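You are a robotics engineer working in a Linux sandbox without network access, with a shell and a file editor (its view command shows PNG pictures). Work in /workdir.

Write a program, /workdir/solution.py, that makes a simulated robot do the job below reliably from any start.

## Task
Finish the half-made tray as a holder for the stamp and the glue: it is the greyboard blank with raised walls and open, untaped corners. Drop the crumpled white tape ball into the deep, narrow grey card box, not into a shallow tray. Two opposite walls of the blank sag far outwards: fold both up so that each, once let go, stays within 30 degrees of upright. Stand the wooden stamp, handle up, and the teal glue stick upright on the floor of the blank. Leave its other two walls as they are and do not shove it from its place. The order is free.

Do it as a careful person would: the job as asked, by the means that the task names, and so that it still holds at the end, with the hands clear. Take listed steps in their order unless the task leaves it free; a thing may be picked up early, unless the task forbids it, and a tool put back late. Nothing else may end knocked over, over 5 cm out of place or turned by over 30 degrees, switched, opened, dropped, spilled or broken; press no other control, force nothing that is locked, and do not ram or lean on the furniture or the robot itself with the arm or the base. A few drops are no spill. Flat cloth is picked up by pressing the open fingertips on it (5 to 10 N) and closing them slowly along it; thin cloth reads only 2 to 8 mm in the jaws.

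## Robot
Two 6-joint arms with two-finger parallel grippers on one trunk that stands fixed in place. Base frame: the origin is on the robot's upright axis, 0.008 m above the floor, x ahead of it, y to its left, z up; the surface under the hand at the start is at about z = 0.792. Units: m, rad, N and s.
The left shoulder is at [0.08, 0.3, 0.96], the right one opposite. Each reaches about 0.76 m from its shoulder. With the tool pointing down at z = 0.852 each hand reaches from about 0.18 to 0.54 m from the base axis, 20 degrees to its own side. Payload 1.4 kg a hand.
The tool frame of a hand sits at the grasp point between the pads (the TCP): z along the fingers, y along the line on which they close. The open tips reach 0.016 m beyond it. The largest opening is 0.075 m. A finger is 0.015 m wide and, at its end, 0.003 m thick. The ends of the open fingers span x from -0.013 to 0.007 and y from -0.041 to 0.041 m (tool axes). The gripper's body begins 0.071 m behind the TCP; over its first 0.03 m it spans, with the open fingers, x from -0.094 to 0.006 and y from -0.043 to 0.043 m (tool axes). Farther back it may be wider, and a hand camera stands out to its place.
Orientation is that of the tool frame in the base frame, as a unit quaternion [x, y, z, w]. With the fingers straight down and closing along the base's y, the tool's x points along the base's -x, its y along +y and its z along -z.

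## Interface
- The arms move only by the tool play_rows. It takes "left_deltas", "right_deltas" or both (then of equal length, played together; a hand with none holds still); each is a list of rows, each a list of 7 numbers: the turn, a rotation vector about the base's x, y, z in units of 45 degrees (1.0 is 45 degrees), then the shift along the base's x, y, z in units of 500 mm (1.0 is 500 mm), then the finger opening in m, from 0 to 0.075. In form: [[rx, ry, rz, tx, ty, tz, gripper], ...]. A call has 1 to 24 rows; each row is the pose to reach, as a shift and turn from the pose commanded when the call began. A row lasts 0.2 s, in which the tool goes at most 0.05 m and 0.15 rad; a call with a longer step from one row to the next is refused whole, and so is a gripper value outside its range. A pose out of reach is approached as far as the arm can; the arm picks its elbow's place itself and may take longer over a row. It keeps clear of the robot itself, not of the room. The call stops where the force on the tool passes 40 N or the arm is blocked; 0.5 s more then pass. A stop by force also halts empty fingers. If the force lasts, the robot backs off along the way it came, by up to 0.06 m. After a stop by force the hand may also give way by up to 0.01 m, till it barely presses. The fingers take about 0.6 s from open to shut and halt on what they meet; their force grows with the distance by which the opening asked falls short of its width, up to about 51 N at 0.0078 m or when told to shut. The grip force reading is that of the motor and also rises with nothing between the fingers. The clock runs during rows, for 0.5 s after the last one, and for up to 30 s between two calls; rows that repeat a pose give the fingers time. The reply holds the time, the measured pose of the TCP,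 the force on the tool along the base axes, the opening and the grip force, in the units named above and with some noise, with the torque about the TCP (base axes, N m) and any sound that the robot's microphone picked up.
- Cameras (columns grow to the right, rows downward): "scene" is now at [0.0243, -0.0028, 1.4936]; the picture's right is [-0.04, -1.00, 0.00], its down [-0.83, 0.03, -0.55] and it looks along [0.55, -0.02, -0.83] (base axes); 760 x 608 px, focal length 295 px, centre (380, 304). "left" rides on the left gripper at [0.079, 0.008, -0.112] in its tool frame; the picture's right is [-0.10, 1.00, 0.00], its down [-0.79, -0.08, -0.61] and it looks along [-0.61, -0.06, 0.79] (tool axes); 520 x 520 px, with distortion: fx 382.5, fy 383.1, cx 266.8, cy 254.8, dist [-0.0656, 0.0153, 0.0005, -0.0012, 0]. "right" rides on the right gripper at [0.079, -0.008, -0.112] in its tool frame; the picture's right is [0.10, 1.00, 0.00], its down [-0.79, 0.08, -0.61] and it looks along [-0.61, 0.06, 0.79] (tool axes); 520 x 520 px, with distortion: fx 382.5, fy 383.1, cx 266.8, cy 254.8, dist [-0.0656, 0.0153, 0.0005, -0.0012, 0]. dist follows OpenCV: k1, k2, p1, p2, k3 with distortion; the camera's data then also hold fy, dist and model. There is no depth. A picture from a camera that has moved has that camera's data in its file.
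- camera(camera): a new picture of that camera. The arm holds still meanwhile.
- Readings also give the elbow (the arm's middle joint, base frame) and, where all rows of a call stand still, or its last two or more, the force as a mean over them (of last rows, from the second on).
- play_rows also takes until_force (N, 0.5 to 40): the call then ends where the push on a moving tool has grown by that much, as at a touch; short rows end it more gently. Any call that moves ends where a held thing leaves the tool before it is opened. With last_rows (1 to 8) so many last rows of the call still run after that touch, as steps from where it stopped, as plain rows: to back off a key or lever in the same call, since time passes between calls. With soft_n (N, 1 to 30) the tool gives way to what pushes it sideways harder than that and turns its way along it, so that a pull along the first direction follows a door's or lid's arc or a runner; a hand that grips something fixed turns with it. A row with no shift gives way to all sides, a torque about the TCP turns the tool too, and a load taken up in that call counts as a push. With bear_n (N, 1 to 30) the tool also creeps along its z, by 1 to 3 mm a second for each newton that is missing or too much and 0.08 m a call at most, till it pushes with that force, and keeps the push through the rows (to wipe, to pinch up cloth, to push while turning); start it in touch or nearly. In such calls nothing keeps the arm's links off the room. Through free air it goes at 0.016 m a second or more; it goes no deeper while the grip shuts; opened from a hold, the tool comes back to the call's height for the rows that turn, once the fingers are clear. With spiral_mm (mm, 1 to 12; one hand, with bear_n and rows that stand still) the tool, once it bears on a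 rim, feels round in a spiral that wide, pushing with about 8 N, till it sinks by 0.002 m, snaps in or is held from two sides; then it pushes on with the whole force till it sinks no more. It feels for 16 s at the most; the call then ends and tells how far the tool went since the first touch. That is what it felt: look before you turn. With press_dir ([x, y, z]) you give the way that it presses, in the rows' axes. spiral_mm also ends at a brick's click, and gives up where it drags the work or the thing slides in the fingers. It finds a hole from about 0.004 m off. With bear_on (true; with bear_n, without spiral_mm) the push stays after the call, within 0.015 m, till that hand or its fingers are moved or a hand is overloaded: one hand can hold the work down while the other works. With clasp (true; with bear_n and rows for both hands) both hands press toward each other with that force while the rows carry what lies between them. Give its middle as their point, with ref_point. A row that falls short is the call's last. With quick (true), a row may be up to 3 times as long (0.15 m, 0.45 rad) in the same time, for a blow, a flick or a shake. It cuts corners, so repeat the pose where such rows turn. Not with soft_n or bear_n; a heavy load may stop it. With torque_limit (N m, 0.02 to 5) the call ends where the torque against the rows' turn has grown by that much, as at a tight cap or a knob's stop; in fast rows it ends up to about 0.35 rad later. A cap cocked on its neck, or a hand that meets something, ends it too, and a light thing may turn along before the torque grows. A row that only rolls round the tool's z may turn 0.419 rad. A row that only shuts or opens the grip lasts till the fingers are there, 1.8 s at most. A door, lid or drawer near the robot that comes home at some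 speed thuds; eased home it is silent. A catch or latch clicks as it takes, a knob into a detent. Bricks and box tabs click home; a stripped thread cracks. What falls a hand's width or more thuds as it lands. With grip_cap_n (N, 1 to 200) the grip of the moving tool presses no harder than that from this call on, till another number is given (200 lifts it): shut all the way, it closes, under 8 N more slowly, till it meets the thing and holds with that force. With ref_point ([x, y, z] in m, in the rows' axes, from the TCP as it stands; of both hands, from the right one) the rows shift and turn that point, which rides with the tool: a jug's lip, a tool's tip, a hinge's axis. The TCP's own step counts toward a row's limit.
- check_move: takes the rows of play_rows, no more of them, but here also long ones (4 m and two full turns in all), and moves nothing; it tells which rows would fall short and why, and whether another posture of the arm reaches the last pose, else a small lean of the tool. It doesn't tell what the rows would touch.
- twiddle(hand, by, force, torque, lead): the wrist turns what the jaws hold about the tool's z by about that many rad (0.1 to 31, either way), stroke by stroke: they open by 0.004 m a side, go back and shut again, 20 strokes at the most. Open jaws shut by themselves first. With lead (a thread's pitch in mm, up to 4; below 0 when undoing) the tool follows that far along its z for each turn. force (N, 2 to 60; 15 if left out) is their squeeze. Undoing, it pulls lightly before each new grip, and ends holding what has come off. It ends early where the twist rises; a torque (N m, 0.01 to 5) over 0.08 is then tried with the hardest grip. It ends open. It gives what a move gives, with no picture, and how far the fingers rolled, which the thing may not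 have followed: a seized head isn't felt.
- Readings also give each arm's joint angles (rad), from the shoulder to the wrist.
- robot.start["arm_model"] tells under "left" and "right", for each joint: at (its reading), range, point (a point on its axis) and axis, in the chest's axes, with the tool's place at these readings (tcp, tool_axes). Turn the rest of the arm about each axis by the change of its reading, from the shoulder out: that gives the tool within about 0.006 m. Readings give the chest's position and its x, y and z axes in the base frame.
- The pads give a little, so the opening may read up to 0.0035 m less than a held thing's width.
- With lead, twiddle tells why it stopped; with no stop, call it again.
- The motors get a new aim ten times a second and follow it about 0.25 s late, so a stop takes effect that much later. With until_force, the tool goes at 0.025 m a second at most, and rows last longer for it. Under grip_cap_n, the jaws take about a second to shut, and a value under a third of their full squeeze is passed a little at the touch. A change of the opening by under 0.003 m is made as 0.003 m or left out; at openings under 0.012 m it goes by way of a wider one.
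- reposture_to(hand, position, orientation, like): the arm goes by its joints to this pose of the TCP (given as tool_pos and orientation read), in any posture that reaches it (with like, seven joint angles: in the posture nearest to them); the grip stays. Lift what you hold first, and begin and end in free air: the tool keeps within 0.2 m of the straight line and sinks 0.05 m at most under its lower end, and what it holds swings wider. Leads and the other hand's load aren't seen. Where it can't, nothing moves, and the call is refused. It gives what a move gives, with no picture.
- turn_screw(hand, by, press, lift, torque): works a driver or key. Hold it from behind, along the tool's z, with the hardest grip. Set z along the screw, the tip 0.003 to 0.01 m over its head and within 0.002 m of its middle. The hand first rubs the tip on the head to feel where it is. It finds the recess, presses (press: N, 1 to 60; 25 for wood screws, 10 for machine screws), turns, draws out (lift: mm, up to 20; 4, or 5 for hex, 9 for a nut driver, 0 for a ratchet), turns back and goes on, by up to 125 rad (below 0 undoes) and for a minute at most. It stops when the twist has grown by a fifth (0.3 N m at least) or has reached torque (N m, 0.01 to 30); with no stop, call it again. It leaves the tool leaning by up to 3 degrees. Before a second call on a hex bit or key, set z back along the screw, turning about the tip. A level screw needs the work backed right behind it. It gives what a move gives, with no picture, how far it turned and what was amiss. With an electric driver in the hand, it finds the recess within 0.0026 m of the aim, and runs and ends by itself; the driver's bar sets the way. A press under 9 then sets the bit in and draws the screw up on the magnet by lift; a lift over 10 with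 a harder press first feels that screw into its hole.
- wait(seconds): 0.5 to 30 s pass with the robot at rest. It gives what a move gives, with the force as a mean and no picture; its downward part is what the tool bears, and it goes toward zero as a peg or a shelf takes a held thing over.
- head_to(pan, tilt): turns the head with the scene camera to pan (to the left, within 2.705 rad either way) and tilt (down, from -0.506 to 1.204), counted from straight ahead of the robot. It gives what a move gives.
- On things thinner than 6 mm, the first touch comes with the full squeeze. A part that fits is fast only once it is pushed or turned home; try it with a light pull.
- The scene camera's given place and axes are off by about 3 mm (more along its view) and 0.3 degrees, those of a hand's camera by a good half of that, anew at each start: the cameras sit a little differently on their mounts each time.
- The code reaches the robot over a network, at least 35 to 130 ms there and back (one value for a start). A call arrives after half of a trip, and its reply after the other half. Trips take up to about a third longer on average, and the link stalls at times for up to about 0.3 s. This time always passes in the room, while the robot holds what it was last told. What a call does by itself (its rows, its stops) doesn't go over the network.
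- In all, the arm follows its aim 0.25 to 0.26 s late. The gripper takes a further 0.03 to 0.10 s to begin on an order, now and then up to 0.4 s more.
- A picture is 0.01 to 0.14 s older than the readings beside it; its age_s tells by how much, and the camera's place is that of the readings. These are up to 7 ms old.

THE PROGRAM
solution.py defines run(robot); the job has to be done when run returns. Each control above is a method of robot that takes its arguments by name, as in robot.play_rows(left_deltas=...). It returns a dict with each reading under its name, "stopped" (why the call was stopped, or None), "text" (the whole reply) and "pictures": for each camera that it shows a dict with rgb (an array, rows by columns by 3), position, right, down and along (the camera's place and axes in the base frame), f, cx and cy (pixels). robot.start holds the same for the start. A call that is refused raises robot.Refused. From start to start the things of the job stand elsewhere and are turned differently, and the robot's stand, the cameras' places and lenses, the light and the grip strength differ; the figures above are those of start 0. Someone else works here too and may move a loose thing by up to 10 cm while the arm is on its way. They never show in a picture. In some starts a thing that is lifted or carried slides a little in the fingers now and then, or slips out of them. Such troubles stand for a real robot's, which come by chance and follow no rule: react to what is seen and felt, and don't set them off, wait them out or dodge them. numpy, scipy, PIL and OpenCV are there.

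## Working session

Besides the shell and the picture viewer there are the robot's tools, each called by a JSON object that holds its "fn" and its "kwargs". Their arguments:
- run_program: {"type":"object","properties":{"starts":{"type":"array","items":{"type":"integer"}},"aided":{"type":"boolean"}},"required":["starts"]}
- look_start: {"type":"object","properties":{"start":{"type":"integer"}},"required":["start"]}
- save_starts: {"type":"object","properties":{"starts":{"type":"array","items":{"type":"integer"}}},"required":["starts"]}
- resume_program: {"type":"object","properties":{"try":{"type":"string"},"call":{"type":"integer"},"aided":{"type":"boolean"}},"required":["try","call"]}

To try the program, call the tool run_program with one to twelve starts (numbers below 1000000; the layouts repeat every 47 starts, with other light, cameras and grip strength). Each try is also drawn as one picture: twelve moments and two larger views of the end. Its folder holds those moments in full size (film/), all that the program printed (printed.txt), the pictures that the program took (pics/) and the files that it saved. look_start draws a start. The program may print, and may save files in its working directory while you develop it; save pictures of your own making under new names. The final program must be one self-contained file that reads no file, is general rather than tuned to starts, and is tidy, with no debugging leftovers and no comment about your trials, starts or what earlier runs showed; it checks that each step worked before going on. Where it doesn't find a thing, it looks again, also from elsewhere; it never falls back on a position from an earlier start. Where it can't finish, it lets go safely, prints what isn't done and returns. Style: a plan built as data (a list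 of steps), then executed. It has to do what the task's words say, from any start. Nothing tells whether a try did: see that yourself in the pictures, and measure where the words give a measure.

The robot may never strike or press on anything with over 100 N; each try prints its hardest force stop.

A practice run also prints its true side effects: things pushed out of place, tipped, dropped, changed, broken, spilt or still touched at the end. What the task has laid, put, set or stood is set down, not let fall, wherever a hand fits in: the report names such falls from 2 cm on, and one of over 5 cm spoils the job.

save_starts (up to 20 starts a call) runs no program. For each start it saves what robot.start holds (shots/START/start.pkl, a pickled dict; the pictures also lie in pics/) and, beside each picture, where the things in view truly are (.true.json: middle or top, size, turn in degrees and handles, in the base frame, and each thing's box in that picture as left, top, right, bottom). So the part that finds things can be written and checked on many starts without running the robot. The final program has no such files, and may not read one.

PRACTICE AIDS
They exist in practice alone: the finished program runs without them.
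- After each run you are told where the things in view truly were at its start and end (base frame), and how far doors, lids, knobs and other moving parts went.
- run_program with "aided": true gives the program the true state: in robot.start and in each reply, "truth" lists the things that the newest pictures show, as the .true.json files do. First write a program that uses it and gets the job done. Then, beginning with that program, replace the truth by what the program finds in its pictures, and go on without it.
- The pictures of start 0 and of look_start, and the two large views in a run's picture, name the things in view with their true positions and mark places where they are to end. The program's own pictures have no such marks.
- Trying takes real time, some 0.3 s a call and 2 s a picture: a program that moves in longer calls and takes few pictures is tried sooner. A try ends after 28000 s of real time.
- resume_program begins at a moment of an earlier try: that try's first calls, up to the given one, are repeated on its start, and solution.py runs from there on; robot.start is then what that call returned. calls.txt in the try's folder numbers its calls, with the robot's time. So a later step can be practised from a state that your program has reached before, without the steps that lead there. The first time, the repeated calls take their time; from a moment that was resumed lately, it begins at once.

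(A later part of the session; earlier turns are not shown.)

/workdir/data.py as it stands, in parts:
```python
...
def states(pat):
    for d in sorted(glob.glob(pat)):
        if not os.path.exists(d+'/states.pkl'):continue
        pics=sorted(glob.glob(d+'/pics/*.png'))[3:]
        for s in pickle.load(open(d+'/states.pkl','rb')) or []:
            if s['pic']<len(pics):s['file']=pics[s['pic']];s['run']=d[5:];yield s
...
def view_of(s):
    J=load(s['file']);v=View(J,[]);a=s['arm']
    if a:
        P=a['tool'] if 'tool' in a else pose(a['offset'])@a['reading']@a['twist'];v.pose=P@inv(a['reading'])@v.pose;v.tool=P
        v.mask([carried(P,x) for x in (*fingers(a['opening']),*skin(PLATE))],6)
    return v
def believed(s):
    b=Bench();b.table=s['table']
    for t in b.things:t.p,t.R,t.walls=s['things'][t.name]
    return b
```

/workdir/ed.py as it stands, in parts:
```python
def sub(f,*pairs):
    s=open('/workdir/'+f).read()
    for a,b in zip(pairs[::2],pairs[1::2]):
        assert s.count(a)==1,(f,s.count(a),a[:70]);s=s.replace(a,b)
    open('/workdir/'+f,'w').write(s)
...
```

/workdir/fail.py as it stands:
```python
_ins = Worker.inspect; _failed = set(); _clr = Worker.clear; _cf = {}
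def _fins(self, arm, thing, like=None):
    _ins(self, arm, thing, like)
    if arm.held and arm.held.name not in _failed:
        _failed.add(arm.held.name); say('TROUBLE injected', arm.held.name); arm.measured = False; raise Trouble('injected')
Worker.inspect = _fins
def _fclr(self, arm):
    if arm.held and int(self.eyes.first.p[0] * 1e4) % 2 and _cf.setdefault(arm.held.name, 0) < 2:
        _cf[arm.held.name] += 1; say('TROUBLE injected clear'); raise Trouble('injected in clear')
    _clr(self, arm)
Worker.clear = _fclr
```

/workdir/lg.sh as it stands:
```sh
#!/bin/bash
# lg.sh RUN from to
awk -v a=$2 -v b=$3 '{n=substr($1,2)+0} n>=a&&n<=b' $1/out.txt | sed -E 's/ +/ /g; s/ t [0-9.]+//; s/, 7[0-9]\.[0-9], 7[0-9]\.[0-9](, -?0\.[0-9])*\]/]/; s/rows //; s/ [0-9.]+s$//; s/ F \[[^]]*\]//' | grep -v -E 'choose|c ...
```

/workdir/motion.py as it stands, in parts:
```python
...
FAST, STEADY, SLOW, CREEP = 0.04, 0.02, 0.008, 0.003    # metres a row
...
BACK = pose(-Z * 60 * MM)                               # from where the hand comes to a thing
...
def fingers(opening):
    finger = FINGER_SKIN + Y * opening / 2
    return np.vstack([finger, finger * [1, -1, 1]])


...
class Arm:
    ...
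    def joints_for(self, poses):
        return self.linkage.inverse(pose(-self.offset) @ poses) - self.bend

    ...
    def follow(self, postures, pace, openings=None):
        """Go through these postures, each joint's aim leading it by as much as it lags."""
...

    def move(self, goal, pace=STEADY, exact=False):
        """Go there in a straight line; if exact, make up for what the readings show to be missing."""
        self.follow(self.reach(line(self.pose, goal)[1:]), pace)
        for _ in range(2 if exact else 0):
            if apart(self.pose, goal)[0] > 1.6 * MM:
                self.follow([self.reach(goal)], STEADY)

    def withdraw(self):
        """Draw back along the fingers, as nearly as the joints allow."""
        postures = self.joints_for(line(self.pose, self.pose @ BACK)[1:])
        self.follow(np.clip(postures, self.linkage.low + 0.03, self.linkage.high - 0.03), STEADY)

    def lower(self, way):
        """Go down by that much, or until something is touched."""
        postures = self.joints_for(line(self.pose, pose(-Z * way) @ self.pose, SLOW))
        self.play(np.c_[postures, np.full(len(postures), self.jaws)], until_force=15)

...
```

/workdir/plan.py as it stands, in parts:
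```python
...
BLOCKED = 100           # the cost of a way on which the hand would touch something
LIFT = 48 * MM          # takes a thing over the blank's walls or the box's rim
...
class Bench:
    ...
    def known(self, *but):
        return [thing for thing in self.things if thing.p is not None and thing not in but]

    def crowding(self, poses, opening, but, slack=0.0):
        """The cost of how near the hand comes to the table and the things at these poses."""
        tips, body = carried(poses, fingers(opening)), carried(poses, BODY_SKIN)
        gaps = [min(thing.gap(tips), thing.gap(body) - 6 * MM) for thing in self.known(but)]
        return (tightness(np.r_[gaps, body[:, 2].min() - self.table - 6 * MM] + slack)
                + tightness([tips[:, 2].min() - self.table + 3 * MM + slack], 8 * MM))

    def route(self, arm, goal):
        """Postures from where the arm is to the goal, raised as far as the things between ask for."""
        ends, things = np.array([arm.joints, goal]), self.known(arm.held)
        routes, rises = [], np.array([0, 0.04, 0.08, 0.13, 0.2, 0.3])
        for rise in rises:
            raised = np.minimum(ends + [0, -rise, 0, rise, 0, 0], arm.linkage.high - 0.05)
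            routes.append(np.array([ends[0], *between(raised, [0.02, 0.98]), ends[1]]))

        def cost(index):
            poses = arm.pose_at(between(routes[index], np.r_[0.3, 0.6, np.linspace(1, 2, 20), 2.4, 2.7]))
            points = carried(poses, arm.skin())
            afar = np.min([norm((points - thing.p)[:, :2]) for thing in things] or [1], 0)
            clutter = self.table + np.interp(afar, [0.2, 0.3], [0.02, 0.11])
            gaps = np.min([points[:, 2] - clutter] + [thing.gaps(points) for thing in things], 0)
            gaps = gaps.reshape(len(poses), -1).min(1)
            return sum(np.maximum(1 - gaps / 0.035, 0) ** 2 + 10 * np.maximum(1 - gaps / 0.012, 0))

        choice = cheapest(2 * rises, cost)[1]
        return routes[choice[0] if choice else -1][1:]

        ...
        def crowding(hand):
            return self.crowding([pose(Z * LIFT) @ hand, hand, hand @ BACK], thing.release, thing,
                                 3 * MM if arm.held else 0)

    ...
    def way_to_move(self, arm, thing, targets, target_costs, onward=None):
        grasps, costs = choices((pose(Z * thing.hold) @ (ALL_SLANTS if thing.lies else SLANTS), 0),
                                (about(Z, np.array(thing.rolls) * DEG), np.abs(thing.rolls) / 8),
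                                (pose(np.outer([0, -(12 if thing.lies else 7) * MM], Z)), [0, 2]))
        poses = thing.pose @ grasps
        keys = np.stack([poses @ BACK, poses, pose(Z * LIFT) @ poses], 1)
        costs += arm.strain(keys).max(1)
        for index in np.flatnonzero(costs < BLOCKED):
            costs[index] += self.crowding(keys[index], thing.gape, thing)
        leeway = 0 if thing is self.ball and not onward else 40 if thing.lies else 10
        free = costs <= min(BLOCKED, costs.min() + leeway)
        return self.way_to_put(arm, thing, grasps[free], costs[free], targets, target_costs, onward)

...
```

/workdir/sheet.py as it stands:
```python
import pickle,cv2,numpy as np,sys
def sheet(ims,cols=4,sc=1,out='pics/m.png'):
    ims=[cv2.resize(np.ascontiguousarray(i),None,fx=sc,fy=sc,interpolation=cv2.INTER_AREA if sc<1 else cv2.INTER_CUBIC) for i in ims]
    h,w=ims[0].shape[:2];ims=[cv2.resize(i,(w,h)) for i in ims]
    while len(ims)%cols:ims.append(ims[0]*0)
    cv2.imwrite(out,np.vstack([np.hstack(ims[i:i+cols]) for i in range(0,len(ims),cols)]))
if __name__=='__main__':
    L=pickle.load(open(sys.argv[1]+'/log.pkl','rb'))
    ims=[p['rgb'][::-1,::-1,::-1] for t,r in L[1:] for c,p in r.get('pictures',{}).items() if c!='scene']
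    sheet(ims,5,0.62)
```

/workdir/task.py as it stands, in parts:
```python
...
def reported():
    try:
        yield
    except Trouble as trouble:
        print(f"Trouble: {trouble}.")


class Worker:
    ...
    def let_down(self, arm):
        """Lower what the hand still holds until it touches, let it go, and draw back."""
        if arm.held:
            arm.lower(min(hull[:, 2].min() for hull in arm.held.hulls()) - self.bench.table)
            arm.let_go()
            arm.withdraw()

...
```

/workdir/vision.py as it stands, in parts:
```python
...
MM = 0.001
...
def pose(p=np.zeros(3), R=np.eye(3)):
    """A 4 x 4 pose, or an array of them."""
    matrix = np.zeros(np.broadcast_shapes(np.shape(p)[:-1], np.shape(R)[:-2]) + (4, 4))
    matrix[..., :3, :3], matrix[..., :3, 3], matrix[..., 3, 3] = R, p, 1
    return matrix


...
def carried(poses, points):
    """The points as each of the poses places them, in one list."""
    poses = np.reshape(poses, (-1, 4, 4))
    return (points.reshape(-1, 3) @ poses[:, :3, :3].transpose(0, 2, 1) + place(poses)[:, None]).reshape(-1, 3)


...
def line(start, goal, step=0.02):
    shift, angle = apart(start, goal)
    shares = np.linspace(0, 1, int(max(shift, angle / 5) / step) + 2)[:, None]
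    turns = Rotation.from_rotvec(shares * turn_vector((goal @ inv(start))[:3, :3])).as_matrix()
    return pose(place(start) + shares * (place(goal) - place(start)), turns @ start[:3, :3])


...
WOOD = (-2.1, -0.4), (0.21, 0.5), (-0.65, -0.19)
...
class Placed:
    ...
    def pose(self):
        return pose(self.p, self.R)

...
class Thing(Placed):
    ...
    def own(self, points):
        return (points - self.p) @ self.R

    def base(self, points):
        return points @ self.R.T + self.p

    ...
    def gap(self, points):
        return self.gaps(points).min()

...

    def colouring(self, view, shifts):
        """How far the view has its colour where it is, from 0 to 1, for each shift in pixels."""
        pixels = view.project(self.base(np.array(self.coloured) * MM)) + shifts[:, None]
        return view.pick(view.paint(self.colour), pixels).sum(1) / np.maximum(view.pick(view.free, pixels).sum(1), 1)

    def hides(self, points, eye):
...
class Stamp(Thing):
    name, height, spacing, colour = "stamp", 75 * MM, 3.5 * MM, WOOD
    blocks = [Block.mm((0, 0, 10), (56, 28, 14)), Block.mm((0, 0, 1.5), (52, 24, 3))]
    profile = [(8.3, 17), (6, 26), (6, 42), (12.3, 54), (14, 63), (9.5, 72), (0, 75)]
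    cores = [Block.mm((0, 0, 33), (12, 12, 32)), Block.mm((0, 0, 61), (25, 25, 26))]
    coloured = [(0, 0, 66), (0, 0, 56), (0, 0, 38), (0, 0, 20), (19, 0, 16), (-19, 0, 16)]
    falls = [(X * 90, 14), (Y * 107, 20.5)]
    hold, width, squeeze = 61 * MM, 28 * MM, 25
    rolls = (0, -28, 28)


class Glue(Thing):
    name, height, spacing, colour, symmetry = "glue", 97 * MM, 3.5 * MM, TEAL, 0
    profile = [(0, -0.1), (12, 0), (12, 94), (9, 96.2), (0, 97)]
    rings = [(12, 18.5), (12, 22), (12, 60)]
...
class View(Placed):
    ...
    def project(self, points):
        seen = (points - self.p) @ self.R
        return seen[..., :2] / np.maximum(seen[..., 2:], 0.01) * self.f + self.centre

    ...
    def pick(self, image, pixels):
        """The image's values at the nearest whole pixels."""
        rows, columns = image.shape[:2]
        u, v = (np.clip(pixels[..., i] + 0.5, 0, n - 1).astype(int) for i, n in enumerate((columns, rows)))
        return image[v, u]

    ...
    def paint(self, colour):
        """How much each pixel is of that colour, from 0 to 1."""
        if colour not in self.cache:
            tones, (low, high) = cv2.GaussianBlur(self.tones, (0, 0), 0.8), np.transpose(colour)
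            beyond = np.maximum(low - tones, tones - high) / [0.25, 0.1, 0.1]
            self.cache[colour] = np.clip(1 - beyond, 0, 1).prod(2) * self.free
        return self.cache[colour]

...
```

View /workdir/pics/m.png

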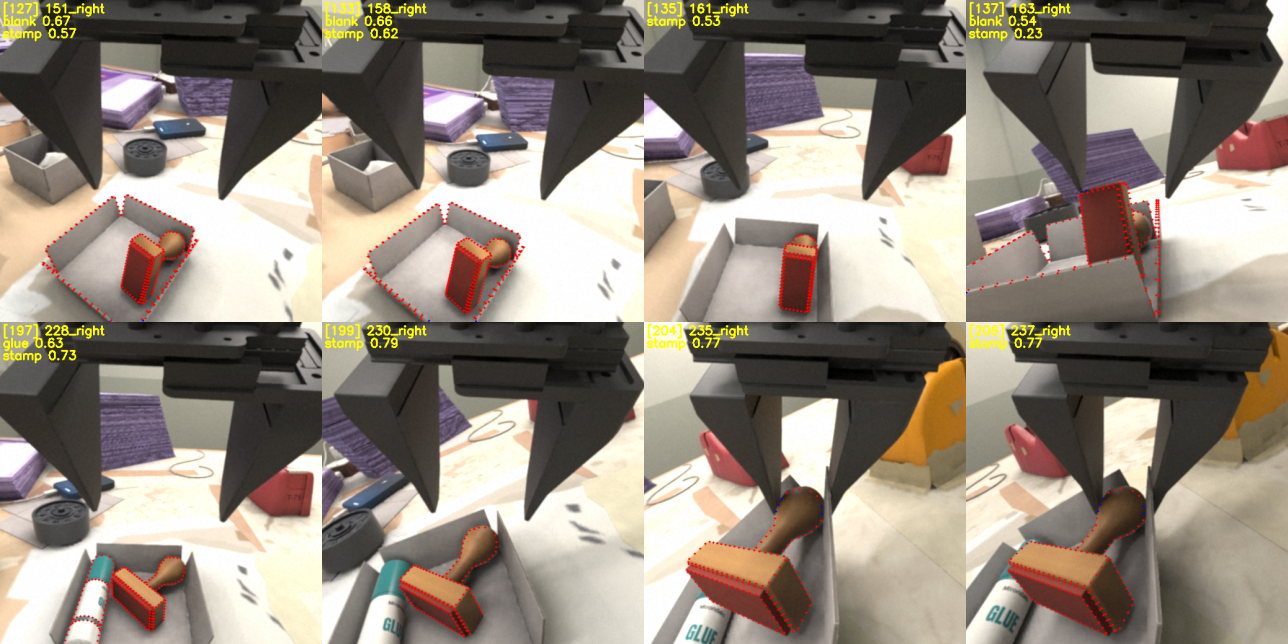

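```bash
cd /workdir && mkdir -p bak2 && cp vision.py motion.py plan.py eyes.py task.py bak2/ && (OMP_NUM_THREADS=1 python3 mock.py 0 1 2 3 4 5 6 7 8 9 > m1.txt &  OMP_NUM_THREADS=1 python3 mock.py 10 11 12 13 14 15 16 17 18 19 > m2.txt; wait; cat m1.txt m2.txt > a.txt); python3 - <<'E'
from ed import *
sub('plan.py','''        for index in np.flatnonzero(costs < BLOCKED):
            costs[index] += self.crowding(keys[index], thing.gape, thing)
        leeway = 0 if thing is self.ball and not onward else 40 if thing.lies else 10
        free = costs <= min(BLOCKED, costs.min() + leeway)
''','''        limit, leeway = BLOCKED, 0 if thing is self.ball and not onward else 40 if thing.lies else 10
        for index in np.argsort(costs):
            if costs[index] <= limit:
                costs[index] += self.crowding(keys[index], thing.gape, thing)
            if costs[index] <= limit:
                costs[index] += BLOCKED * self.snags(poses[index], thing)
                limit = min(limit, costs[index] + leeway)
        free = costs <= limit
''','''    def route(self, arm, goal):
''','''    def snags(self, hand, thing):
        """Whether the fingers would meet the thing as they come to it, or anything else as they shut on it."""
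        coming = carried(line(hand @ BACK, hand), fingers(thing.gape))
        shutting = carried(hand, np.array([fingers(opening) for opening in np.linspace(thing.width, thing.gape, 5)]))
        return min(thing.gap(coming), *[other.gap(shutting) for other in self.known(thing)]) < MM

    def route(self, arm, goal):
''')
sub('motion.py','''    def withdraw(self):
        """Draw back along the fingers, as nearly as the joints allow."""
        postures = self.joints_for(line(self.pose, self.pose @ BACK)[1:])
        self.follow(np.clip(postures, self.linkage.low + 0.03, self.linkage.high - 0.03), STEADY)

    def lower(self, way):
        """Go down by that much, or until something is touched."""
        postures = self.joints_for(line(self.pose, pose(-Z * way) @ self.pose, SLOW))
''','''    def withdraw(self):
        """Draw back along the fingers."""
        self.follow(self.nearly(line(self.pose, self.pose @ BACK)[1:]), STEADY)

    def lower(self, way):
        """Go down by that much, or until something is touched."""
        postures = self.nearly(line(self.pose, pose(-Z * way) @ self.pose, SLOW))
''','''    def move(self, goal, pace=STEADY, exact=False):
''','''    def nearly(self, poses):
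        """Postures as near to these poses as the joints allow."""
        return np.clip(self.joints_for(poses), self.linkage.low + 0.03, self.linkage.high - 0.03)

    def move(self, goal, pace=STEADY, exact=False):
''')
sub('task.py','''        """Lower what the hand still holds until it touches, let it go, and draw back."""
        if arm.held:
            arm.lower(''','''        """Take what the hand still holds back if the arm can, lower it until it touches, and let go."""
        if arm.held:
            with reported():
                over = arm.nearly(pose(Z * LIFT) @ arm.held.came_from @ arm.grasp)
                arm.follow(self.bench.route(arm, over), STEADY)
        if arm.held:
            arm.lower(''')
E
(OMP_NUM_THREADS=1 python3 mock.py 0 1 2 3 4 5 6 7 8 9 > m1.txt &  OMP_NUM_THREADS=1 python3 mock.py 10 11 12 13 14 15 16 17 18 19 > m2.txt; wait; cat m1.txt m2.txt > b.txt); paste -d'\n' a.txt b.txt | cut -c1-130 | head -44
```

```text
0 calls 85 rows 413 {'table': 46, 'blank': 19, 'box': 39, 'stamp': 23, 'glue': 29, 'ball': 27} 7
0 calls 85 rows 413 {'table': 46, 'blank': 19, 'box': 39, 'stamp': 23, 'glue': 29, 'ball': 27} 5
1 calls 87 rows 406 {'table': 45, 'blank': 19, 'box': 39, 'stamp': 24, 'glue': 30, 'ball': 27} 8
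1 calls 87 rows 406 {'table': 45, 'blank': 19, 'box': 39, 'stamp': 24, 'glue': 30, 'ball': 27} 8
2 calls 89 rows 441 {'table': 46, 'blank': 20, 'box': 23, 'stamp': 25, 'glue': 26, 'ball': 25} 7
2 calls 89 rows 441 {'table': 46, 'blank': 20, 'box': 23, 'stamp': 25, 'glue': 26, 'ball': 25} 5
3 calls 84 rows 403 {'table': 45, 'blank': 20, 'box': 14, 'stamp': 20, 'glue': 31, 'ball': 25} 10
3 calls 84 rows 403 {'table': 45, 'blank': 20, 'box': 14, 'stamp': 20, 'glue': 31, 'ball': 25} 9
4 calls 82 rows 398 {'table': 48, 'blank': 19, 'box': 40, 'stamp': 19, 'glue': 30, 'ball': 27} 8
4 calls 82 rows 398 {'table': 48, 'blank': 19, 'box': 40, 'stamp': 19, 'glue': 30, 'ball': 27} 8
5 calls 83 rows 420 {'table': 47, 'blank': 21, 'box': 40, 'stamp': 24, 'glue': 28, 'ball': 25} 7
5 calls 83 rows 420 {'table': 47, 'blank': 21, 'box': 40, 'stamp': 24, 'glue': 28, 'ball': 25} 6
6 calls 89 rows 414 {'table': 48, 'blank': 20, 'box': 35, 'stamp': 23, 'glue': 30, 'ball': 25} 6
6 calls 89 rows 414 {'table': 48, 'blank': 20, 'box': 35, 'stamp': 23, 'glue': 30, 'ball': 25} 6
7 calls 83 rows 394 {'table': 45, 'blank': 22, 'box': 39, 'stamp': 21, 'glue': 32, 'ball': 22} 7
7 calls 83 rows 394 {'table': 45, 'blank': 22, 'box': 39, 'stamp': 21, 'glue': 32, 'ball': 22} 6
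8 calls 87 rows 426 {'table': 48, 'blank': 18, 'box': 40, 'stamp': 20, 'glue': 29, 'ball': 26} 7
8 calls 87 rows 426 {'table': 48, 'blank': 18, 'box': 40, 'stamp': 20, 'glue': 29, 'ball': 26} 6
  aside glue left [530.  30.] [482.  85.] [-0. -0.  1.] 1 s
  aside glue left [530.  30.] [482.  85.] [-0. -0.  1.] 2 s
9 calls 98 rows 494 {'table': 45, 'blank': 23, 'box': 40, 'stamp': 24, 'glue': 20, 'ball': 22} 9
9 calls 98 rows 494 {'table': 45, 'blank': 23, 'box': 40, 'stamp': 24, 'glue': 20, 'ball': 22} 9
10 calls 86 rows 439 {'table': 45, 'blank': 20, 'box': 40, 'stamp': 24, 'glue': 30, 'ball': 25} 7
10 calls 86 rows 439 {'table': 45, 'blank': 20, 'box': 40, 'stamp': 24, 'glue': 30, 'ball': 25} 5
11 calls 86 rows 423 {'table': 47, 'blank': 20, 'box': 40, 'stamp': 24, 'glue': 30, 'ball': 25} 7
11 calls 86 rows 423 {'table': 47, 'blank': 20, 'box': 40, 'stamp': 24, 'glue': 30, 'ball': 25} 6
12 calls 90 rows 438 {'table': 47, 'blank': 19, 'box': 25, 'stamp': 24, 'glue': 22, 'ball': 22} 9
12 calls 90 rows 438 {'table': 47, 'blank': 19, 'box': 25, 'stamp': 24, 'glue': 22, 'ball': 22} 8
13 calls 85 rows 421 {'table': 45, 'blank': 20, 'box': 40, 'stamp': 15, 'glue': 33, 'ball': 25} 7
13 calls 85 rows 421 {'table': 45, 'blank': 20, 'box': 40, 'stamp': 15, 'glue': 33, 'ball': 25} 5
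14 calls 84 rows 422 {'table': 47, 'blank': 25, 'box': 21, 'stamp': 17, 'glue': 23, 'ball': 21} 9
14 calls 84 rows 422 {'table': 47, 'blank': 25, 'box': 21, 'stamp': 17, 'glue': 23, 'ball': 21} 10
15 calls 90 rows 426 {'table': 45, 'blank': 17, 'box': 40, 'stamp': 23, 'glue': 33, 'ball': 26} 6
15 calls 90 rows 426 {'table': 45, 'blank': 17, 'box': 40, 'stamp': 23, 'glue': 33, 'ball': 26} 5
16 calls 88 rows 420 {'table': 46, 'blank': 20, 'box': 40, 'stamp': 24, 'glue': 26, 'ball': 25} 7
16 calls 88 rows 420 {'table': 46, 'blank': 20, 'box': 40, 'stamp': 24, 'glue': 26, 'ball': 25} 6
17 calls 88 rows 453 {'table': 47, 'blank': 17, 'box': 40, 'stamp': 16, 'glue': 14, 'ball': 26} 6
17 calls 88 rows 453 {'table': 47, 'blank': 17, 'box': 40, 'stamp': 16, 'glue': 14, 'ball': 26} 5
18 calls 85 rows 417 {'table': 42, 'blank': 22, 'box': 40, 'stamp': 24, 'glue': 35, 'ball': 22} 7
18 calls 85 rows 417 {'table': 42, 'blank': 22, 'box': 40, 'stamp': 24, 'glue': 35, 'ball': 22} 6
19 calls 82 rows 424 {'table': 46, 'blank': 22, 'box': 30, 'stamp': 20, 'glue': 27, 'ball': 22} 8
19 calls 82 rows 424 {'table': 46, 'blank': 22, 'box': 30, 'stamp': 20, 'glue': 27, 'ball': 22} 7
```

```bash
cd /workdir && ./lg.sh runs/030_start200019 108 127 165 | grep -v -E "find (box|glue|ball)"; python3 show.py runs/030_start200019 113 116 119 123 125 127 129 133
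```

```text
[108] right 16 [ 177.3 -528.9 991.5] open 0.0455 0.0 true [602. -99. 829.] y178 t106 
[108] survey
[109] find blank x1 0.66 at [591.6 -90.9 822.2] moved [ 0.8 -2.5 0. ] lean 0 [71.8 75.8 72.2 73.6] err [-3.4 4.1 -2.6] tilt 0
[109] find stamp x1 0.11 at [557.1 -94.5 856.3] moved [36.1 -4. 0. ] lean 14 err [-44.9 4.5 27.3] tilt 106
[109] find stamp x2494 0.25 at [585.7 -96.9 842.9] moved [428.4 227.9 0. ] lean 0 err [-16.3 2.1 13.9] tilt 106
[110] right 17 [ 527.3 -104.7 947.9] open 0.0725 0.1 true [602. -99. 829.] y178 t106 
[110] measure right
[111] find blank x3 0.76 at [591.6 -91.5 822.2] moved [ 0. -0.5 0. ] lean 0 [71.8 75.8 72.2 73.6] err [-3.4 3.5 -2.6] tilt 0
[111] find blank x3 0.76 at [591.5 -91.1 822.2] moved [-0.1 -0.1 0. ] lean 0 [71.8 75.8 72.2 73.6] err [-3.5 3.9 -2.6] tilt 0
[111] find blank x3 0.76 at [591.7 -91.8 822.2] moved [ 0.1 -0.9 0. ] lean 0 [71.8 75.8 72.2 73.6] err [-3.3 3.2 -2.6] tilt 0
[111] find blank x3 0.76 at [591.6 -91.4 822.2] moved [-0. -0.5 0. ] lean 0 [71.8 75.8 72.2 73.6] err [-3.4 3.6 -2.6] tilt 0
[111] arm [-2.9 1.9 -3. ] [-0.3 -1.1 -1.8] table 805.4
[112] right 4 [ 473.2 -121.7 971.3] open 0.0725 0.0 true [602. -99. 829.] y178 t106 
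[112] look right stamp
[113] find blank x1 0.64 at [592.9 -93.7 822.2] moved [ 1.3 -2.2 0. ] lean 0 [71.8 75.8 72.2 73.6] err [-2.1 1.3 -2.6] tilt 0
[113] find stamp x1 -0.02 at [521.7 -88. 841.8] moved [0.6 2.6 0. ] lean 14 err [-80.3 11. 12.8] tilt 106
[113] find stamp x2146 0.36 at [603.8 -95.8 827.5] moved [212.4 32.7 -15.4] lean 105 err [ 1.8 3.2 -1.5] tilt 106
[113] TROUBLE the stamp is not where it was
[114] right 15 [ 175. -530.4 994.9] open 0.0725 0.0 true [602. -99. 829.] y178 t106 
[115] left 16 [491.9 113.4 971.2] open 0.0745 0.0 true [602. -99. 829.] y178 t106 
[115] look left stamp
[116] find stamp x1 0.00 at [519.7 68.4 841.8] moved [-1.4 -1.1 0. ] lean 14 err [-82.3 167.4 12.8] tilt 106
[116] find stamp x2146 0.29 at [409.9 7. 842.5] moved [ 16.7 -25.2 -0.4] lean 9 err [-192.1 106. 13.5] tilt 106
[116] TROUBLE the stamp is not where it was
[117] left 16 [222. 497.8 994. ] open 0.0745 0.1 true [602. -99. 829.] y178 t106 
[118] right 12 [ 491.5 -258. 981.6] open 0.0725 0.0 true [602. -99. 829.] y178 t106 
[118] look right stamp
[119] find blank x1 0.62 at [591.5 -91.9 822.2] moved [-1.4 1.7 0. ] lean 0 [71.8 75.8 72.2 73.6] err [-3.5 3.1 -2.6] tilt 0
[119] find stamp x1 0.02 at [ 522.8 -251.3 841.8] moved [ 1.7 -0.7 0. ] lean 14 err [ -79.2 -152.3 12.8] tilt 106
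[119] find stamp x2146 0.15 at [568.1 -99.5 842.1] moved [178.6 189.6 -0.8] lean 12 err [-33.9 -0.5 13.1] tilt 106
[119] TROUBLE the stamp is not where it was
[120] right 6 [ 572.3 -179. 1010. ] open 0.0725 0.1 true [602. -99. 829.] y178 t106 
[120] look right stamp
[121] find stamp x1 0.03 at [637.6 -93.8 841.8] moved [-33.5 -3.3 0. ] lean 14 err [35.6 5.2 12.8] tilt 106
[121] find stamp x1218 0.47 at [601.8 -92. 827.1] moved [ 37.9 45.4 -15.9] lean 105 err [-0.2 7. -1.9] tilt 106
[121] arm [-2.9 1.9 -3. ] [-0.3 -1.1 -1.8] table 805.4
[122] right 4 [ 541.3 -116.8 953.7] open 0.0725 0.1 true [602. -99. 829.] y178 t106 
[122] look right stamp
[123] find blank x1 0.73 at [591.8 -90.4 822.2] moved [0.3 1.6 0. ] lean 0 [71.8 75.8 72.2 73.6] err [-3.2 4.6 -2.6] tilt 0
[123] find stamp x1 0.44 at [600.9 -93.6 827.1] moved [-0.9 -1.6 0. ] lean 105 err [-1.1 5.4 -1.9] tilt 106
[123] find stamp x2610 0.45 at [602. -93.4 827.4] moved [134.6 63.1 -15.5] lean 105 err [ 0. 5.6 -1.6] tilt 106
[123] arm [-3.4 0.9 -1.5] [-0.5 -1.3 -1.7] table 805.4
[123] pick stamp 
[123] TROUBLE there is no way to move the stamp
[124] right 1 [ 541.9 -118. 950.9] open 0.0725 0.0 true [602. -99. 829.] y178 t106 
[124] look right stamp
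[125] find blank x1 0.74 at [592.6 -91.5 822.2] moved [ 0.8 -1.1 0. ] lean 0 [71.8 75.8 72.2 73.6] err [-2.4 3.5 -2.6] tilt 0
[125] find stamp x1 0.48 at [601.9 -94.8 827.1] moved [ 1. -1.2 0. ] lean 105 err [-0.1 4.2 -1.9] tilt 106
[125] find stamp x2842 0.50 at [602.6 -94.8 827.4] moved [167.2 -2.1 -15.6] lean 105 err [ 0.6 4.2 -1.6] tilt 106
[125] arm [-3.3 0.8 -1.9] [-0.5 -1.4 -1.6] table 805.4
[125] TROUBLE there is no way to move the stamp
[125] make_way stamp
[125] pick stamp 
[126] right 3 [526.9 -98.4 941.7] open 0.0725 0.1 true [602. -99. 829.] y178 t106 
[126] look right stamp
[127] find blank x1 0.76 at [590.7 -89.2 822.2] moved [-1.9 2.3 0. ] lean 0 [71.8 75.8 72.2 73.6] err [-4.3 5.8 -2.6] tilt 0
[127] find stamp x1 0.29 at [605.3 -92.9 827.1] moved [3.5 1.9 0. ] lean 105 err [ 3.3 6.1 -1.9] tilt 106
[127] find stamp x2842 0.15 at [575.5 -78.9 842.9] moved [136.5 14.9 -0. ] lean 2 err [-26.5 20.1 13.9] tilt 106
[127] TROUBLE the stamp is not where it was
[127] clear right
```

View /workdir/pics/m.png

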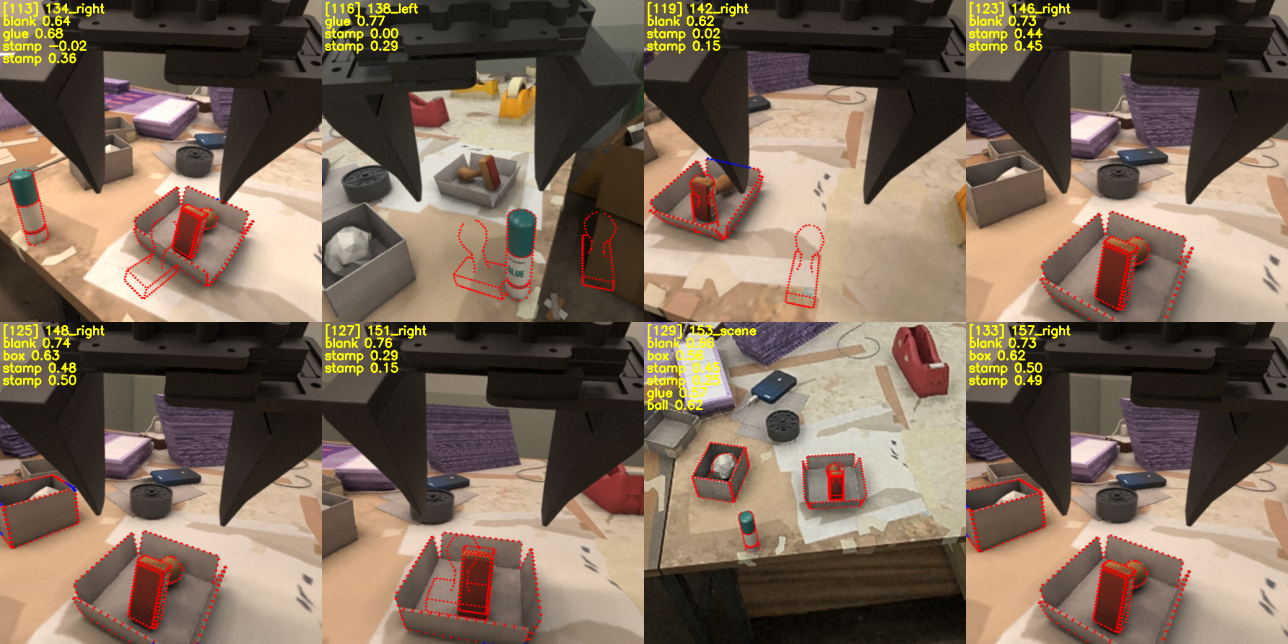

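```bash
cd /workdir && cat > t_rub.py <<'E'
from t_lk import *
for pat in ('runs/030_start200019','runs/030_start200021'):
  for s in states(pat):
    if s['what']!='look' or s['targets']!=['stamp'] or not 122<s['call']<140:continue
    B=believed(s);t=B.stamp;v=view_of(s)
    if t.own(v.p)[2]>0:continue
    px=v.project(t.base(np.array([(0,0,0),(12,0,0),(-12,0,0)])*MM));print(s['call'],v.pick(cv2.blur(v.tones,(3,3)),px).round(2).tolist().__repr__()[:0],v.pick(cv2.blur(v.tones,(3,3)),px).ravel())
E
OMP_NUM_THREADS=1 python3 t_rub.py; cat t_sv.py
```

```text
123  [-1.47  0.75 -0.14 -1.58  0.72 -0.11 -1.41  0.76 -0.13]
125  [-1.48  0.74 -0.12 -1.59  0.67 -0.1  -1.4   0.73 -0.15]
127  [-1.48  0.69 -0.12 -1.63  0.67 -0.08 -1.45  0.74 -0.09]
133  [-1.42  0.73 -0.12 -1.56  0.67 -0.12 -1.38  0.72 -0.16]
135  [-1.5   0.7  -0.12 -1.62  0.67 -0.09 -1.45  0.72 -0.14]
125  [-1.61  0.69 -0.13 -1.73  0.68 -0.11 -1.56  0.72 -0.09]
127  [-1.54  0.69 -0.12 -1.62  0.65 -0.06 -1.51  0.71 -0.13]
129  [-1.51  0.72 -0.12 -1.6   0.66 -0.12 -1.48  0.71 -0.12]
133  [-1.43  0.68 -0.12 -1.48  0.66 -0.08 -1.36  0.69 -0.11]
135  [-1.61  0.69 -0.13 -1.67  0.66 -0.07 -1.57  0.72 -0.11]
137  [-1.43  0.64 -0.05 -0.53  0.03  0.02 -1.41  0.64 -0.04]
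# first survey on saved start pictures / on first run pictures
from data import *
import time
N={'blank':'greyboard blank','box':'deep card box','stamp':'lot stamp','glue':'glue stick','ball':'crumpled tape ball'}
class R:
    def __init__(s,J):s.start={'pictures':{'scene':J}}
    def camera(s,camera):return s.start
sc={}
_f=View.find
def f(self,g,*a,**k):
    r=_f(self,g,*a,**k);sc[r[1].name]=max(sc.get(r[1].name,0),r[0]);return r
View.find=f
allsc=[]
def go(name,J,T):
    sc.clear();b=Bench();e=Eyes(R(J),b,[]);t0=time.time();e.survey();o='';row=[]
    for t in b.things:
        tr=T.get(t.name);err=norm(t.p[:2]-tr['centre'][:2])/MM if tr and t.seen else None
        ok=tr and t.seen and err<22 and t.lean<.2;row.append(sc[t.name] if ok else np.nan)
        if not ok or sc[t.name]<.47:o+=f' {t.name} {sc[t.name]:.2f} '+('hidden ' if not tr else '')+('unseen' if not t.seen else f'at {t.p[:2]} lean {t.lean:.1f}'+(f' err {err:.0f}' if tr else ''))+';'
    allsc.append(row+[time.time()-t0])
    if o:print(name,o,flush=True)
for a in sys.argv[1:]:
    if a.isdigit():
        T={t['name']:t for t in json.load(open(f'shots/{a}/pics/000_scene.true.json'))['things']};go(a,load(f'shots/{a}/pics/000_scene.png'),{k:T.get(v) for k,v in N.items()})
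    else:
        done=set()
        for s in states(a):
            if s['run'] not in done and not s['arm']:done.add(s['run']);go(s['run'],load(s['file']),s['truth'])
print(len(allsc));print(np.nanpercentile(allsc,[0,10,50,100],axis=0))
```

```bash
cd /workdir && python3 - <<'E'
from ed import *
sub('vision.py','''TEAL = ''','''RUBBER = (-2.0, -1.1), (0.6, 0.8), (-0.18, -0.04)
TEAL = ''','''    def colouring(self, view, shifts):
        """How far the view has its colour where it is, from 0 to 1, for each shift in pixels."""
        pixels = view.project(self.base(np.array(self.coloured) * MM)) + shifts[:, None]
        return view.pick(view.paint(self.colour), pixels).sum(1) / np.maximum(view.pick(view.free, pixels).sum(1), 1)
''','''    def colours(self, eye):
        return [self.colour]

    def colouring(self, view, shifts):
        """How far the view has its colours where it is, from 0 to 1, for each shift in pixels."""
        pixels = view.project(self.base(np.array(self.coloured) * MM)) + shifts[:, None]
        painted = np.max([view.pick(view.paint(colour), pixels) for colour in self.colours(view.p)], 0)
        return painted.sum(1) / np.maximum(view.pick(view.free, pixels).sum(1), 1)
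''','''    rolls = (0, -28, 28)
''','''    rolls = (0, -28, 28)

    def colours(self, eye):
        """Seen from below, its rubber hides the wood."""
        return [WOOD, RUBBER] if self.own(eye)[2] < 0 else [WOOD]
''','''    name, height, spacing, colour = "stamp", 75 * MM, 3.5 * MM, WOOD
''','''    name, height, spacing = "stamp", 75 * MM, 3.5 * MM
''')
E
(OMP_NUM_THREADS=1 python3 t_sv.py $(seq 0 46) > m1.txt & OMP_NUM_THREADS=1 python3 t_sv.py $(seq 200001 200047) > m2.txt; wait; cat m1.txt m2.txt); ./mk.sh vision.py motion.py plan.py eyes.py task.py dbg.py fail.py
```

```text
Still running in the background as job /tmp/bash_jobs.1000/9dcd0c96907c (pid 10668).
```

```bash
cat /tmp/bash_jobs.1000/9dcd0c96907c/stdout /tmp/bash_jobs.1000/9dcd0c96907c/stderr
```

```text
2  box 0.43 at [0.61 0.26] lean 0.0 err 2; glue 0.11 unseen;
5  ball 0.45 at [ 0.56 -0.01] lean 0.0 err 11;
6  glue 0.33 unseen;
14  blank 0.26 unseen; box 0.32 unseen; stamp 0.29 hidden unseen; ball 0.40 at [ 0.78 -0.48] lean 0.0 err 400;
20  box 0.43 at [0.58 0.16] lean 0.0 err 9;
26  ball 0.39 at [0.61 0.  ] lean 0.0 err 9;
32  stamp 0.39 at [ 0.6  -0.31] lean 0.0 err 15;
37  glue 0.43 at [ 0.61 -0.21] lean 0.0 err 3;
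39  ball 0.39 at [0.63 0.02] lean 0.0 err 16;
43  stamp 0.33 unseen;
47
[[ 0.51  0.43  0.39  0.43  0.39 17.37]
 [ 0.58  0.52  0.57  0.51  0.48 18.79]
 [ 0.62  0.59  0.66  0.55  0.56 21.52]
 [ 0.67  0.69  0.77  0.66  0.69 26.14]]
200009  glue 0.42 at [0.5  0.23] lean 0.0 err 4;
200017  stamp 0.42 at [ 0.61 -0.31] lean 0.0 err 4;
200028  stamp 0.28 unseen;
200034  box 0.37 at [0.55 0.25] lean 0.0 err 8; glue 0.18 unseen;
200038  glue 0.38 at [0.59 0.3 ] lean 0.0 err 11;
200040  stamp 0.44 at [ 0.65 -0.14] lean 0.0 err 12;
47
[[ 0.56  0.37  0.42  0.38  0.48 16.78]
 [ 0.58  0.52  0.58  0.51  0.5  18.51]
 [ 0.63  0.6   0.66  0.56  0.58 21.57]
 [ 0.71  0.72  0.77  0.63  0.67 25.62]]
1567 solution.py
```

{"fn": "run_program", "kwargs": {"starts": [200019,200021], "aided": true}}

```text
start 200019: the program ran to its end; ended at 301 s after 170 calls; force stops 0; side effects: none; picture: runs/031_start200019/film.png
truly, at the start (base frame, m): crumpled tape ball middle [0.596, -0.094, 0.831], turned -90.0 degrees; deep card box middle [0.638, 0.123, 0.837], turned -18.0 degrees; blank wall middle [0.593, -0.157, 0.819], turned to 39.2 degrees (shut 0.0, open 90.0); blank wall middle [0.598, -0.032, 0.819], turned to 39.2 degrees (shut 0.0, open 90.0); lot stamp middle [0.651, -0.206, 0.844], turned 15.0 degrees; greyboard blank middle [0.595, -0.095, 0.808], turned -92.0 degrees; glue stick middle [0.475, 0.067, 0.855], turned 179.0 degrees; cream card strip middle [0.547, 0.362, 0.809], turned -90.0 degrees; cream card strip middle [0.556, 0.337, 0.807], turned -90.0 degrees; white card strip middle [0.462, 0.474, 0.807], turned -90.0 degrees; cream card strip middle [0.618, 0.385, 0.807], turned -90.0 degrees; blank wall middle [0.541, -0.093, 0.824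], turned to 73.1 degrees (shut 0.0, open 90.0); grey card tray middle [0.499, 0.547, 0.825], turned 178.0 degrees; cream card strip middle [0.504, 0.552, 0.809], turned 161.0 degrees; tape roll middle [0.652, -0.508, 0.879], turned to -0.0 degrees (shut 0.0, open 360.0); blank wall middle [0.65, -0.097, 0.824], turned to 73.1 degrees (shut 0.0, open 90.0)
truly, at the end (base frame, m): crumpled tape ball middle [0.63, 0.124, 0.831], turned -39.0 degrees; deep card box middle [0.635, 0.12, 0.837], turned -19.0 degrees; blank wall middle [0.594, -0.15, 0.825], turned to 75.7 degrees (shut 0.0, open 90.0); blank wall middle [0.599, -0.044, 0.825], turned to 80.2 degrees (shut 0.0, open 90.0); lot stamp middle [0.594, -0.12, 0.846], turned -3.0 degrees; greyboard blank middle [0.596, -0.096, 0.808], turned -93.0 degrees; glue stick middle [0.621, -0.076, 0.857], turned 173.0 degrees; white card strip middle [0.462, 0.474, 0.807], turned -90.0 degrees; grey card tray middle [0.499, 0.547, 0.825], turned 178.0 degrees; cream card strip middle [0.504, 0.552, 0.809], turned 161.0 degrees; grey card tray middle [0.188, -0.661, 0.683], turned 12.0 degrees; grey card tray middle [-0.011, -0.608, 0.673], turned -135.0 degrees; grey card strip middle [0.522, 0.647, 0.823], turned -164.0 degrees; white card strip middle [0.523, 0.655, 0.826], turned -170.0 degrees; white card strip middle [0.523, 0.648, 0.817], turned -177.0 degrees; white card strip middle [0.522, 0.646, 0.813], turned -178.0 degrees
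truly, parts that move: blank wall turns from 0 (shut) to 90 (open) degrees: 39.2 at the start, 38.2 to 39.2 on the way, 38.2 at the end; blank wall turns from 0 (shut) to 90 (open) degrees: 39.2 at the start, 38.2 to 39.2 on the way, 38.2 at the end; blank wall turns from 0 (shut) to 90 (open) degrees: 73.1 at the start, 73.1 to 73.3 on the way, 73.3 at the end; tape roll turns from 0 (shut) to 360 (open) degrees: -0 at the start, -0 to -0 on the way, -0 at the end; blank wall turns from 0 (shut) to 90 (open) degrees: 73.1 at the start, 73.1 to 73.3 on the way, 73.3 at the end; blank wall turns from 0 (shut) to 90 (open) degrees: 0 at the start, 0 to 0 on the way, 0 at the end; blank wall turns from 0 (shut) to 90 (open) degrees: -0.1 at the start, -0.1 to -0.1 on the way, -0.1 at the end; blank wall turns from 0 (shut) to 90 (open) degrees: 0 at the start, 0 to 0 on the way, 0 at the end
Trouble: injected.
Trouble: injected in clear.
Trouble: injected in clear.
Trouble: injected.
Trouble: injected in clear.
Trouble: injected in clear.
Trouble: injected.
Trouble: injected in clear.
Trouble: injected in clear.
Done: the tape ball is in the deep box
Done: the blank's right wall stays up
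Done: the blank's left wall stays up
Done: the stamp stands in the blank
Done: the glue stick stands in the blank

start 200021: the program ran to its end; ended at 314 s after 180 calls; force stops 0; side effects: none; picture: runs/031_start200021/film.png
truly, at the start (base frame, m): crumpled tape ball middle [0.543, -0.125, 0.816], turned -96.0 degrees; deep card box middle [0.617, 0.051, 0.822], turned 82.0 degrees; blank wall middle [0.532, -0.187, 0.804], turned to 39.2 degrees (shut 0.0, open 90.0); blank wall middle [0.551, -0.063, 0.804], turned to 39.2 degrees (shut 0.0, open 90.0); lot stamp middle [0.624, -0.195, 0.83], turned 157.0 degrees; greyboard blank middle [0.542, -0.125, 0.793], turned -98.0 degrees; glue stick middle [0.507, 0.064, 0.841], turned 122.0 degrees; cream card strip middle [0.544, 0.335, 0.794], turned -96.0 degrees; cream card strip middle [0.551, 0.309, 0.793], turned -96.0 degrees; white card strip middle [0.472, 0.455, 0.793], turned -96.0 degrees; blank wall middle [0.488, -0.117, 0.81], turned to 73.1 degrees (shut 0.0, open 90.0); white card strip middle [0.583, 0.402, 0.793], turned -96.0 degrees; cream card strip middle [0.618, 0.35, 0.793], turned -96.0 degrees; grey card tray middle [0.518, 0.524, 0.81], turned 172.0 degrees; blank wall middle [0.596, -0.133, 0.81], turned to 73.1 degrees (shut 0.0, open 90.0); cream card strip middle [0.523, 0.528, 0.795], turned 155.0 degrees
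truly, at the end (base frame, m): crumpled tape ball middle [0.606, 0.051, 0.822], turned -108.0 degrees; deep card box middle [0.619, 0.05, 0.822], turned 81.0 degrees; blank wall middle [0.534, -0.177, 0.81], turned to 75.7 degrees (shut 0.0, open 90.0); blank wall middle [0.552, -0.071, 0.81], turned to 77.0 degrees (shut 0.0, open 90.0); lot stamp middle [0.535, -0.152, 0.831], turned 171.0 degrees; greyboard blank middle [0.543, -0.124, 0.793], turned -100.0 degrees; glue stick middle [0.57, -0.1, 0.842], turned 103.0 degrees; white card strip middle [0.472, 0.455, 0.793], turned -96.0 degrees; grey card tray middle [0.518, 0.524, 0.81], turned 172.0 degrees; grey card tray middle [0.074, -0.642, 0.669], turned 6.0 degrees; cream card strip middle [0.523, 0.528, 0.795], turned 155.0 degrees; tape strip end middle [0.543, -0.623, 0.875], turned -96.0 degrees; tape roll middle [0.552, -0.542, 0.864], turned to -0.0 degrees (shut 0.0, open 360.0); tape strip middle [0.54, -0.652, 0.875], turned -96.0 degrees; grey card strip middle [0.552, 0.62, 0.808], turned -170.0 degrees; grey card tray middle [0.116, -0.723, 0.643], turned -105.0 degrees
truly, parts that move: blank wall turns from 0 (shut) to 90 (open) degrees: 39.2 at the start, 38.5 to 39.2 on the way, 38.5 at the end; blank wall turns from 0 (shut) to 90 (open) degrees: 39.2 at the start, 38.5 to 39.2 on the way, 38.5 at the end; blank wall turns from 0 (shut) to 90 (open) degrees: 73.1 at the start, 73.1 to 73.2 on the way, 73.2 at the end; blank wall turns from 0 (shut) to 90 (open) degrees: 73.1 at the start, 73.1 to 74.8 on the way, 74.8 at the end; tape roll turns from 0 (shut) to 360 (open) degrees: -0 at the start, -0 to -0 on the way, -0 at the end; blank wall turns from 0 (shut) to 90 (open) degrees: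 0 at the start, 0 to 0 on the way, 0 at the end; blank wall turns from 0 (shut) to 90 (open) degrees: 0 at the start, 0 to 0 on the way, 0 at the end; blank wall turns from 0 (shut) to 90 (open) degrees: -0.1 at the start, -0.1 to -0.1 on the way, -0.1 at the end
Trouble: injected.
Trouble: injected in clear.
Trouble: injected in clear.
Trouble: injected.
Trouble: injected in clear.
Trouble: injected in clear.
Trouble: injected.
Trouble: injected in clear.
Trouble: injected in clear.
Done: the tape ball is in the deep box
Done: the blank's right wall stays up
Done: the blank's left wall stays up
Done: the stamp stands in the blank
Done: the glue stick stands in the blank
```

```bash
cd /workdir && ./mk.sh vision.py motion.py plan.py eyes.py task.py dbg.py drop.py
```

```text
1572 solution.py
```

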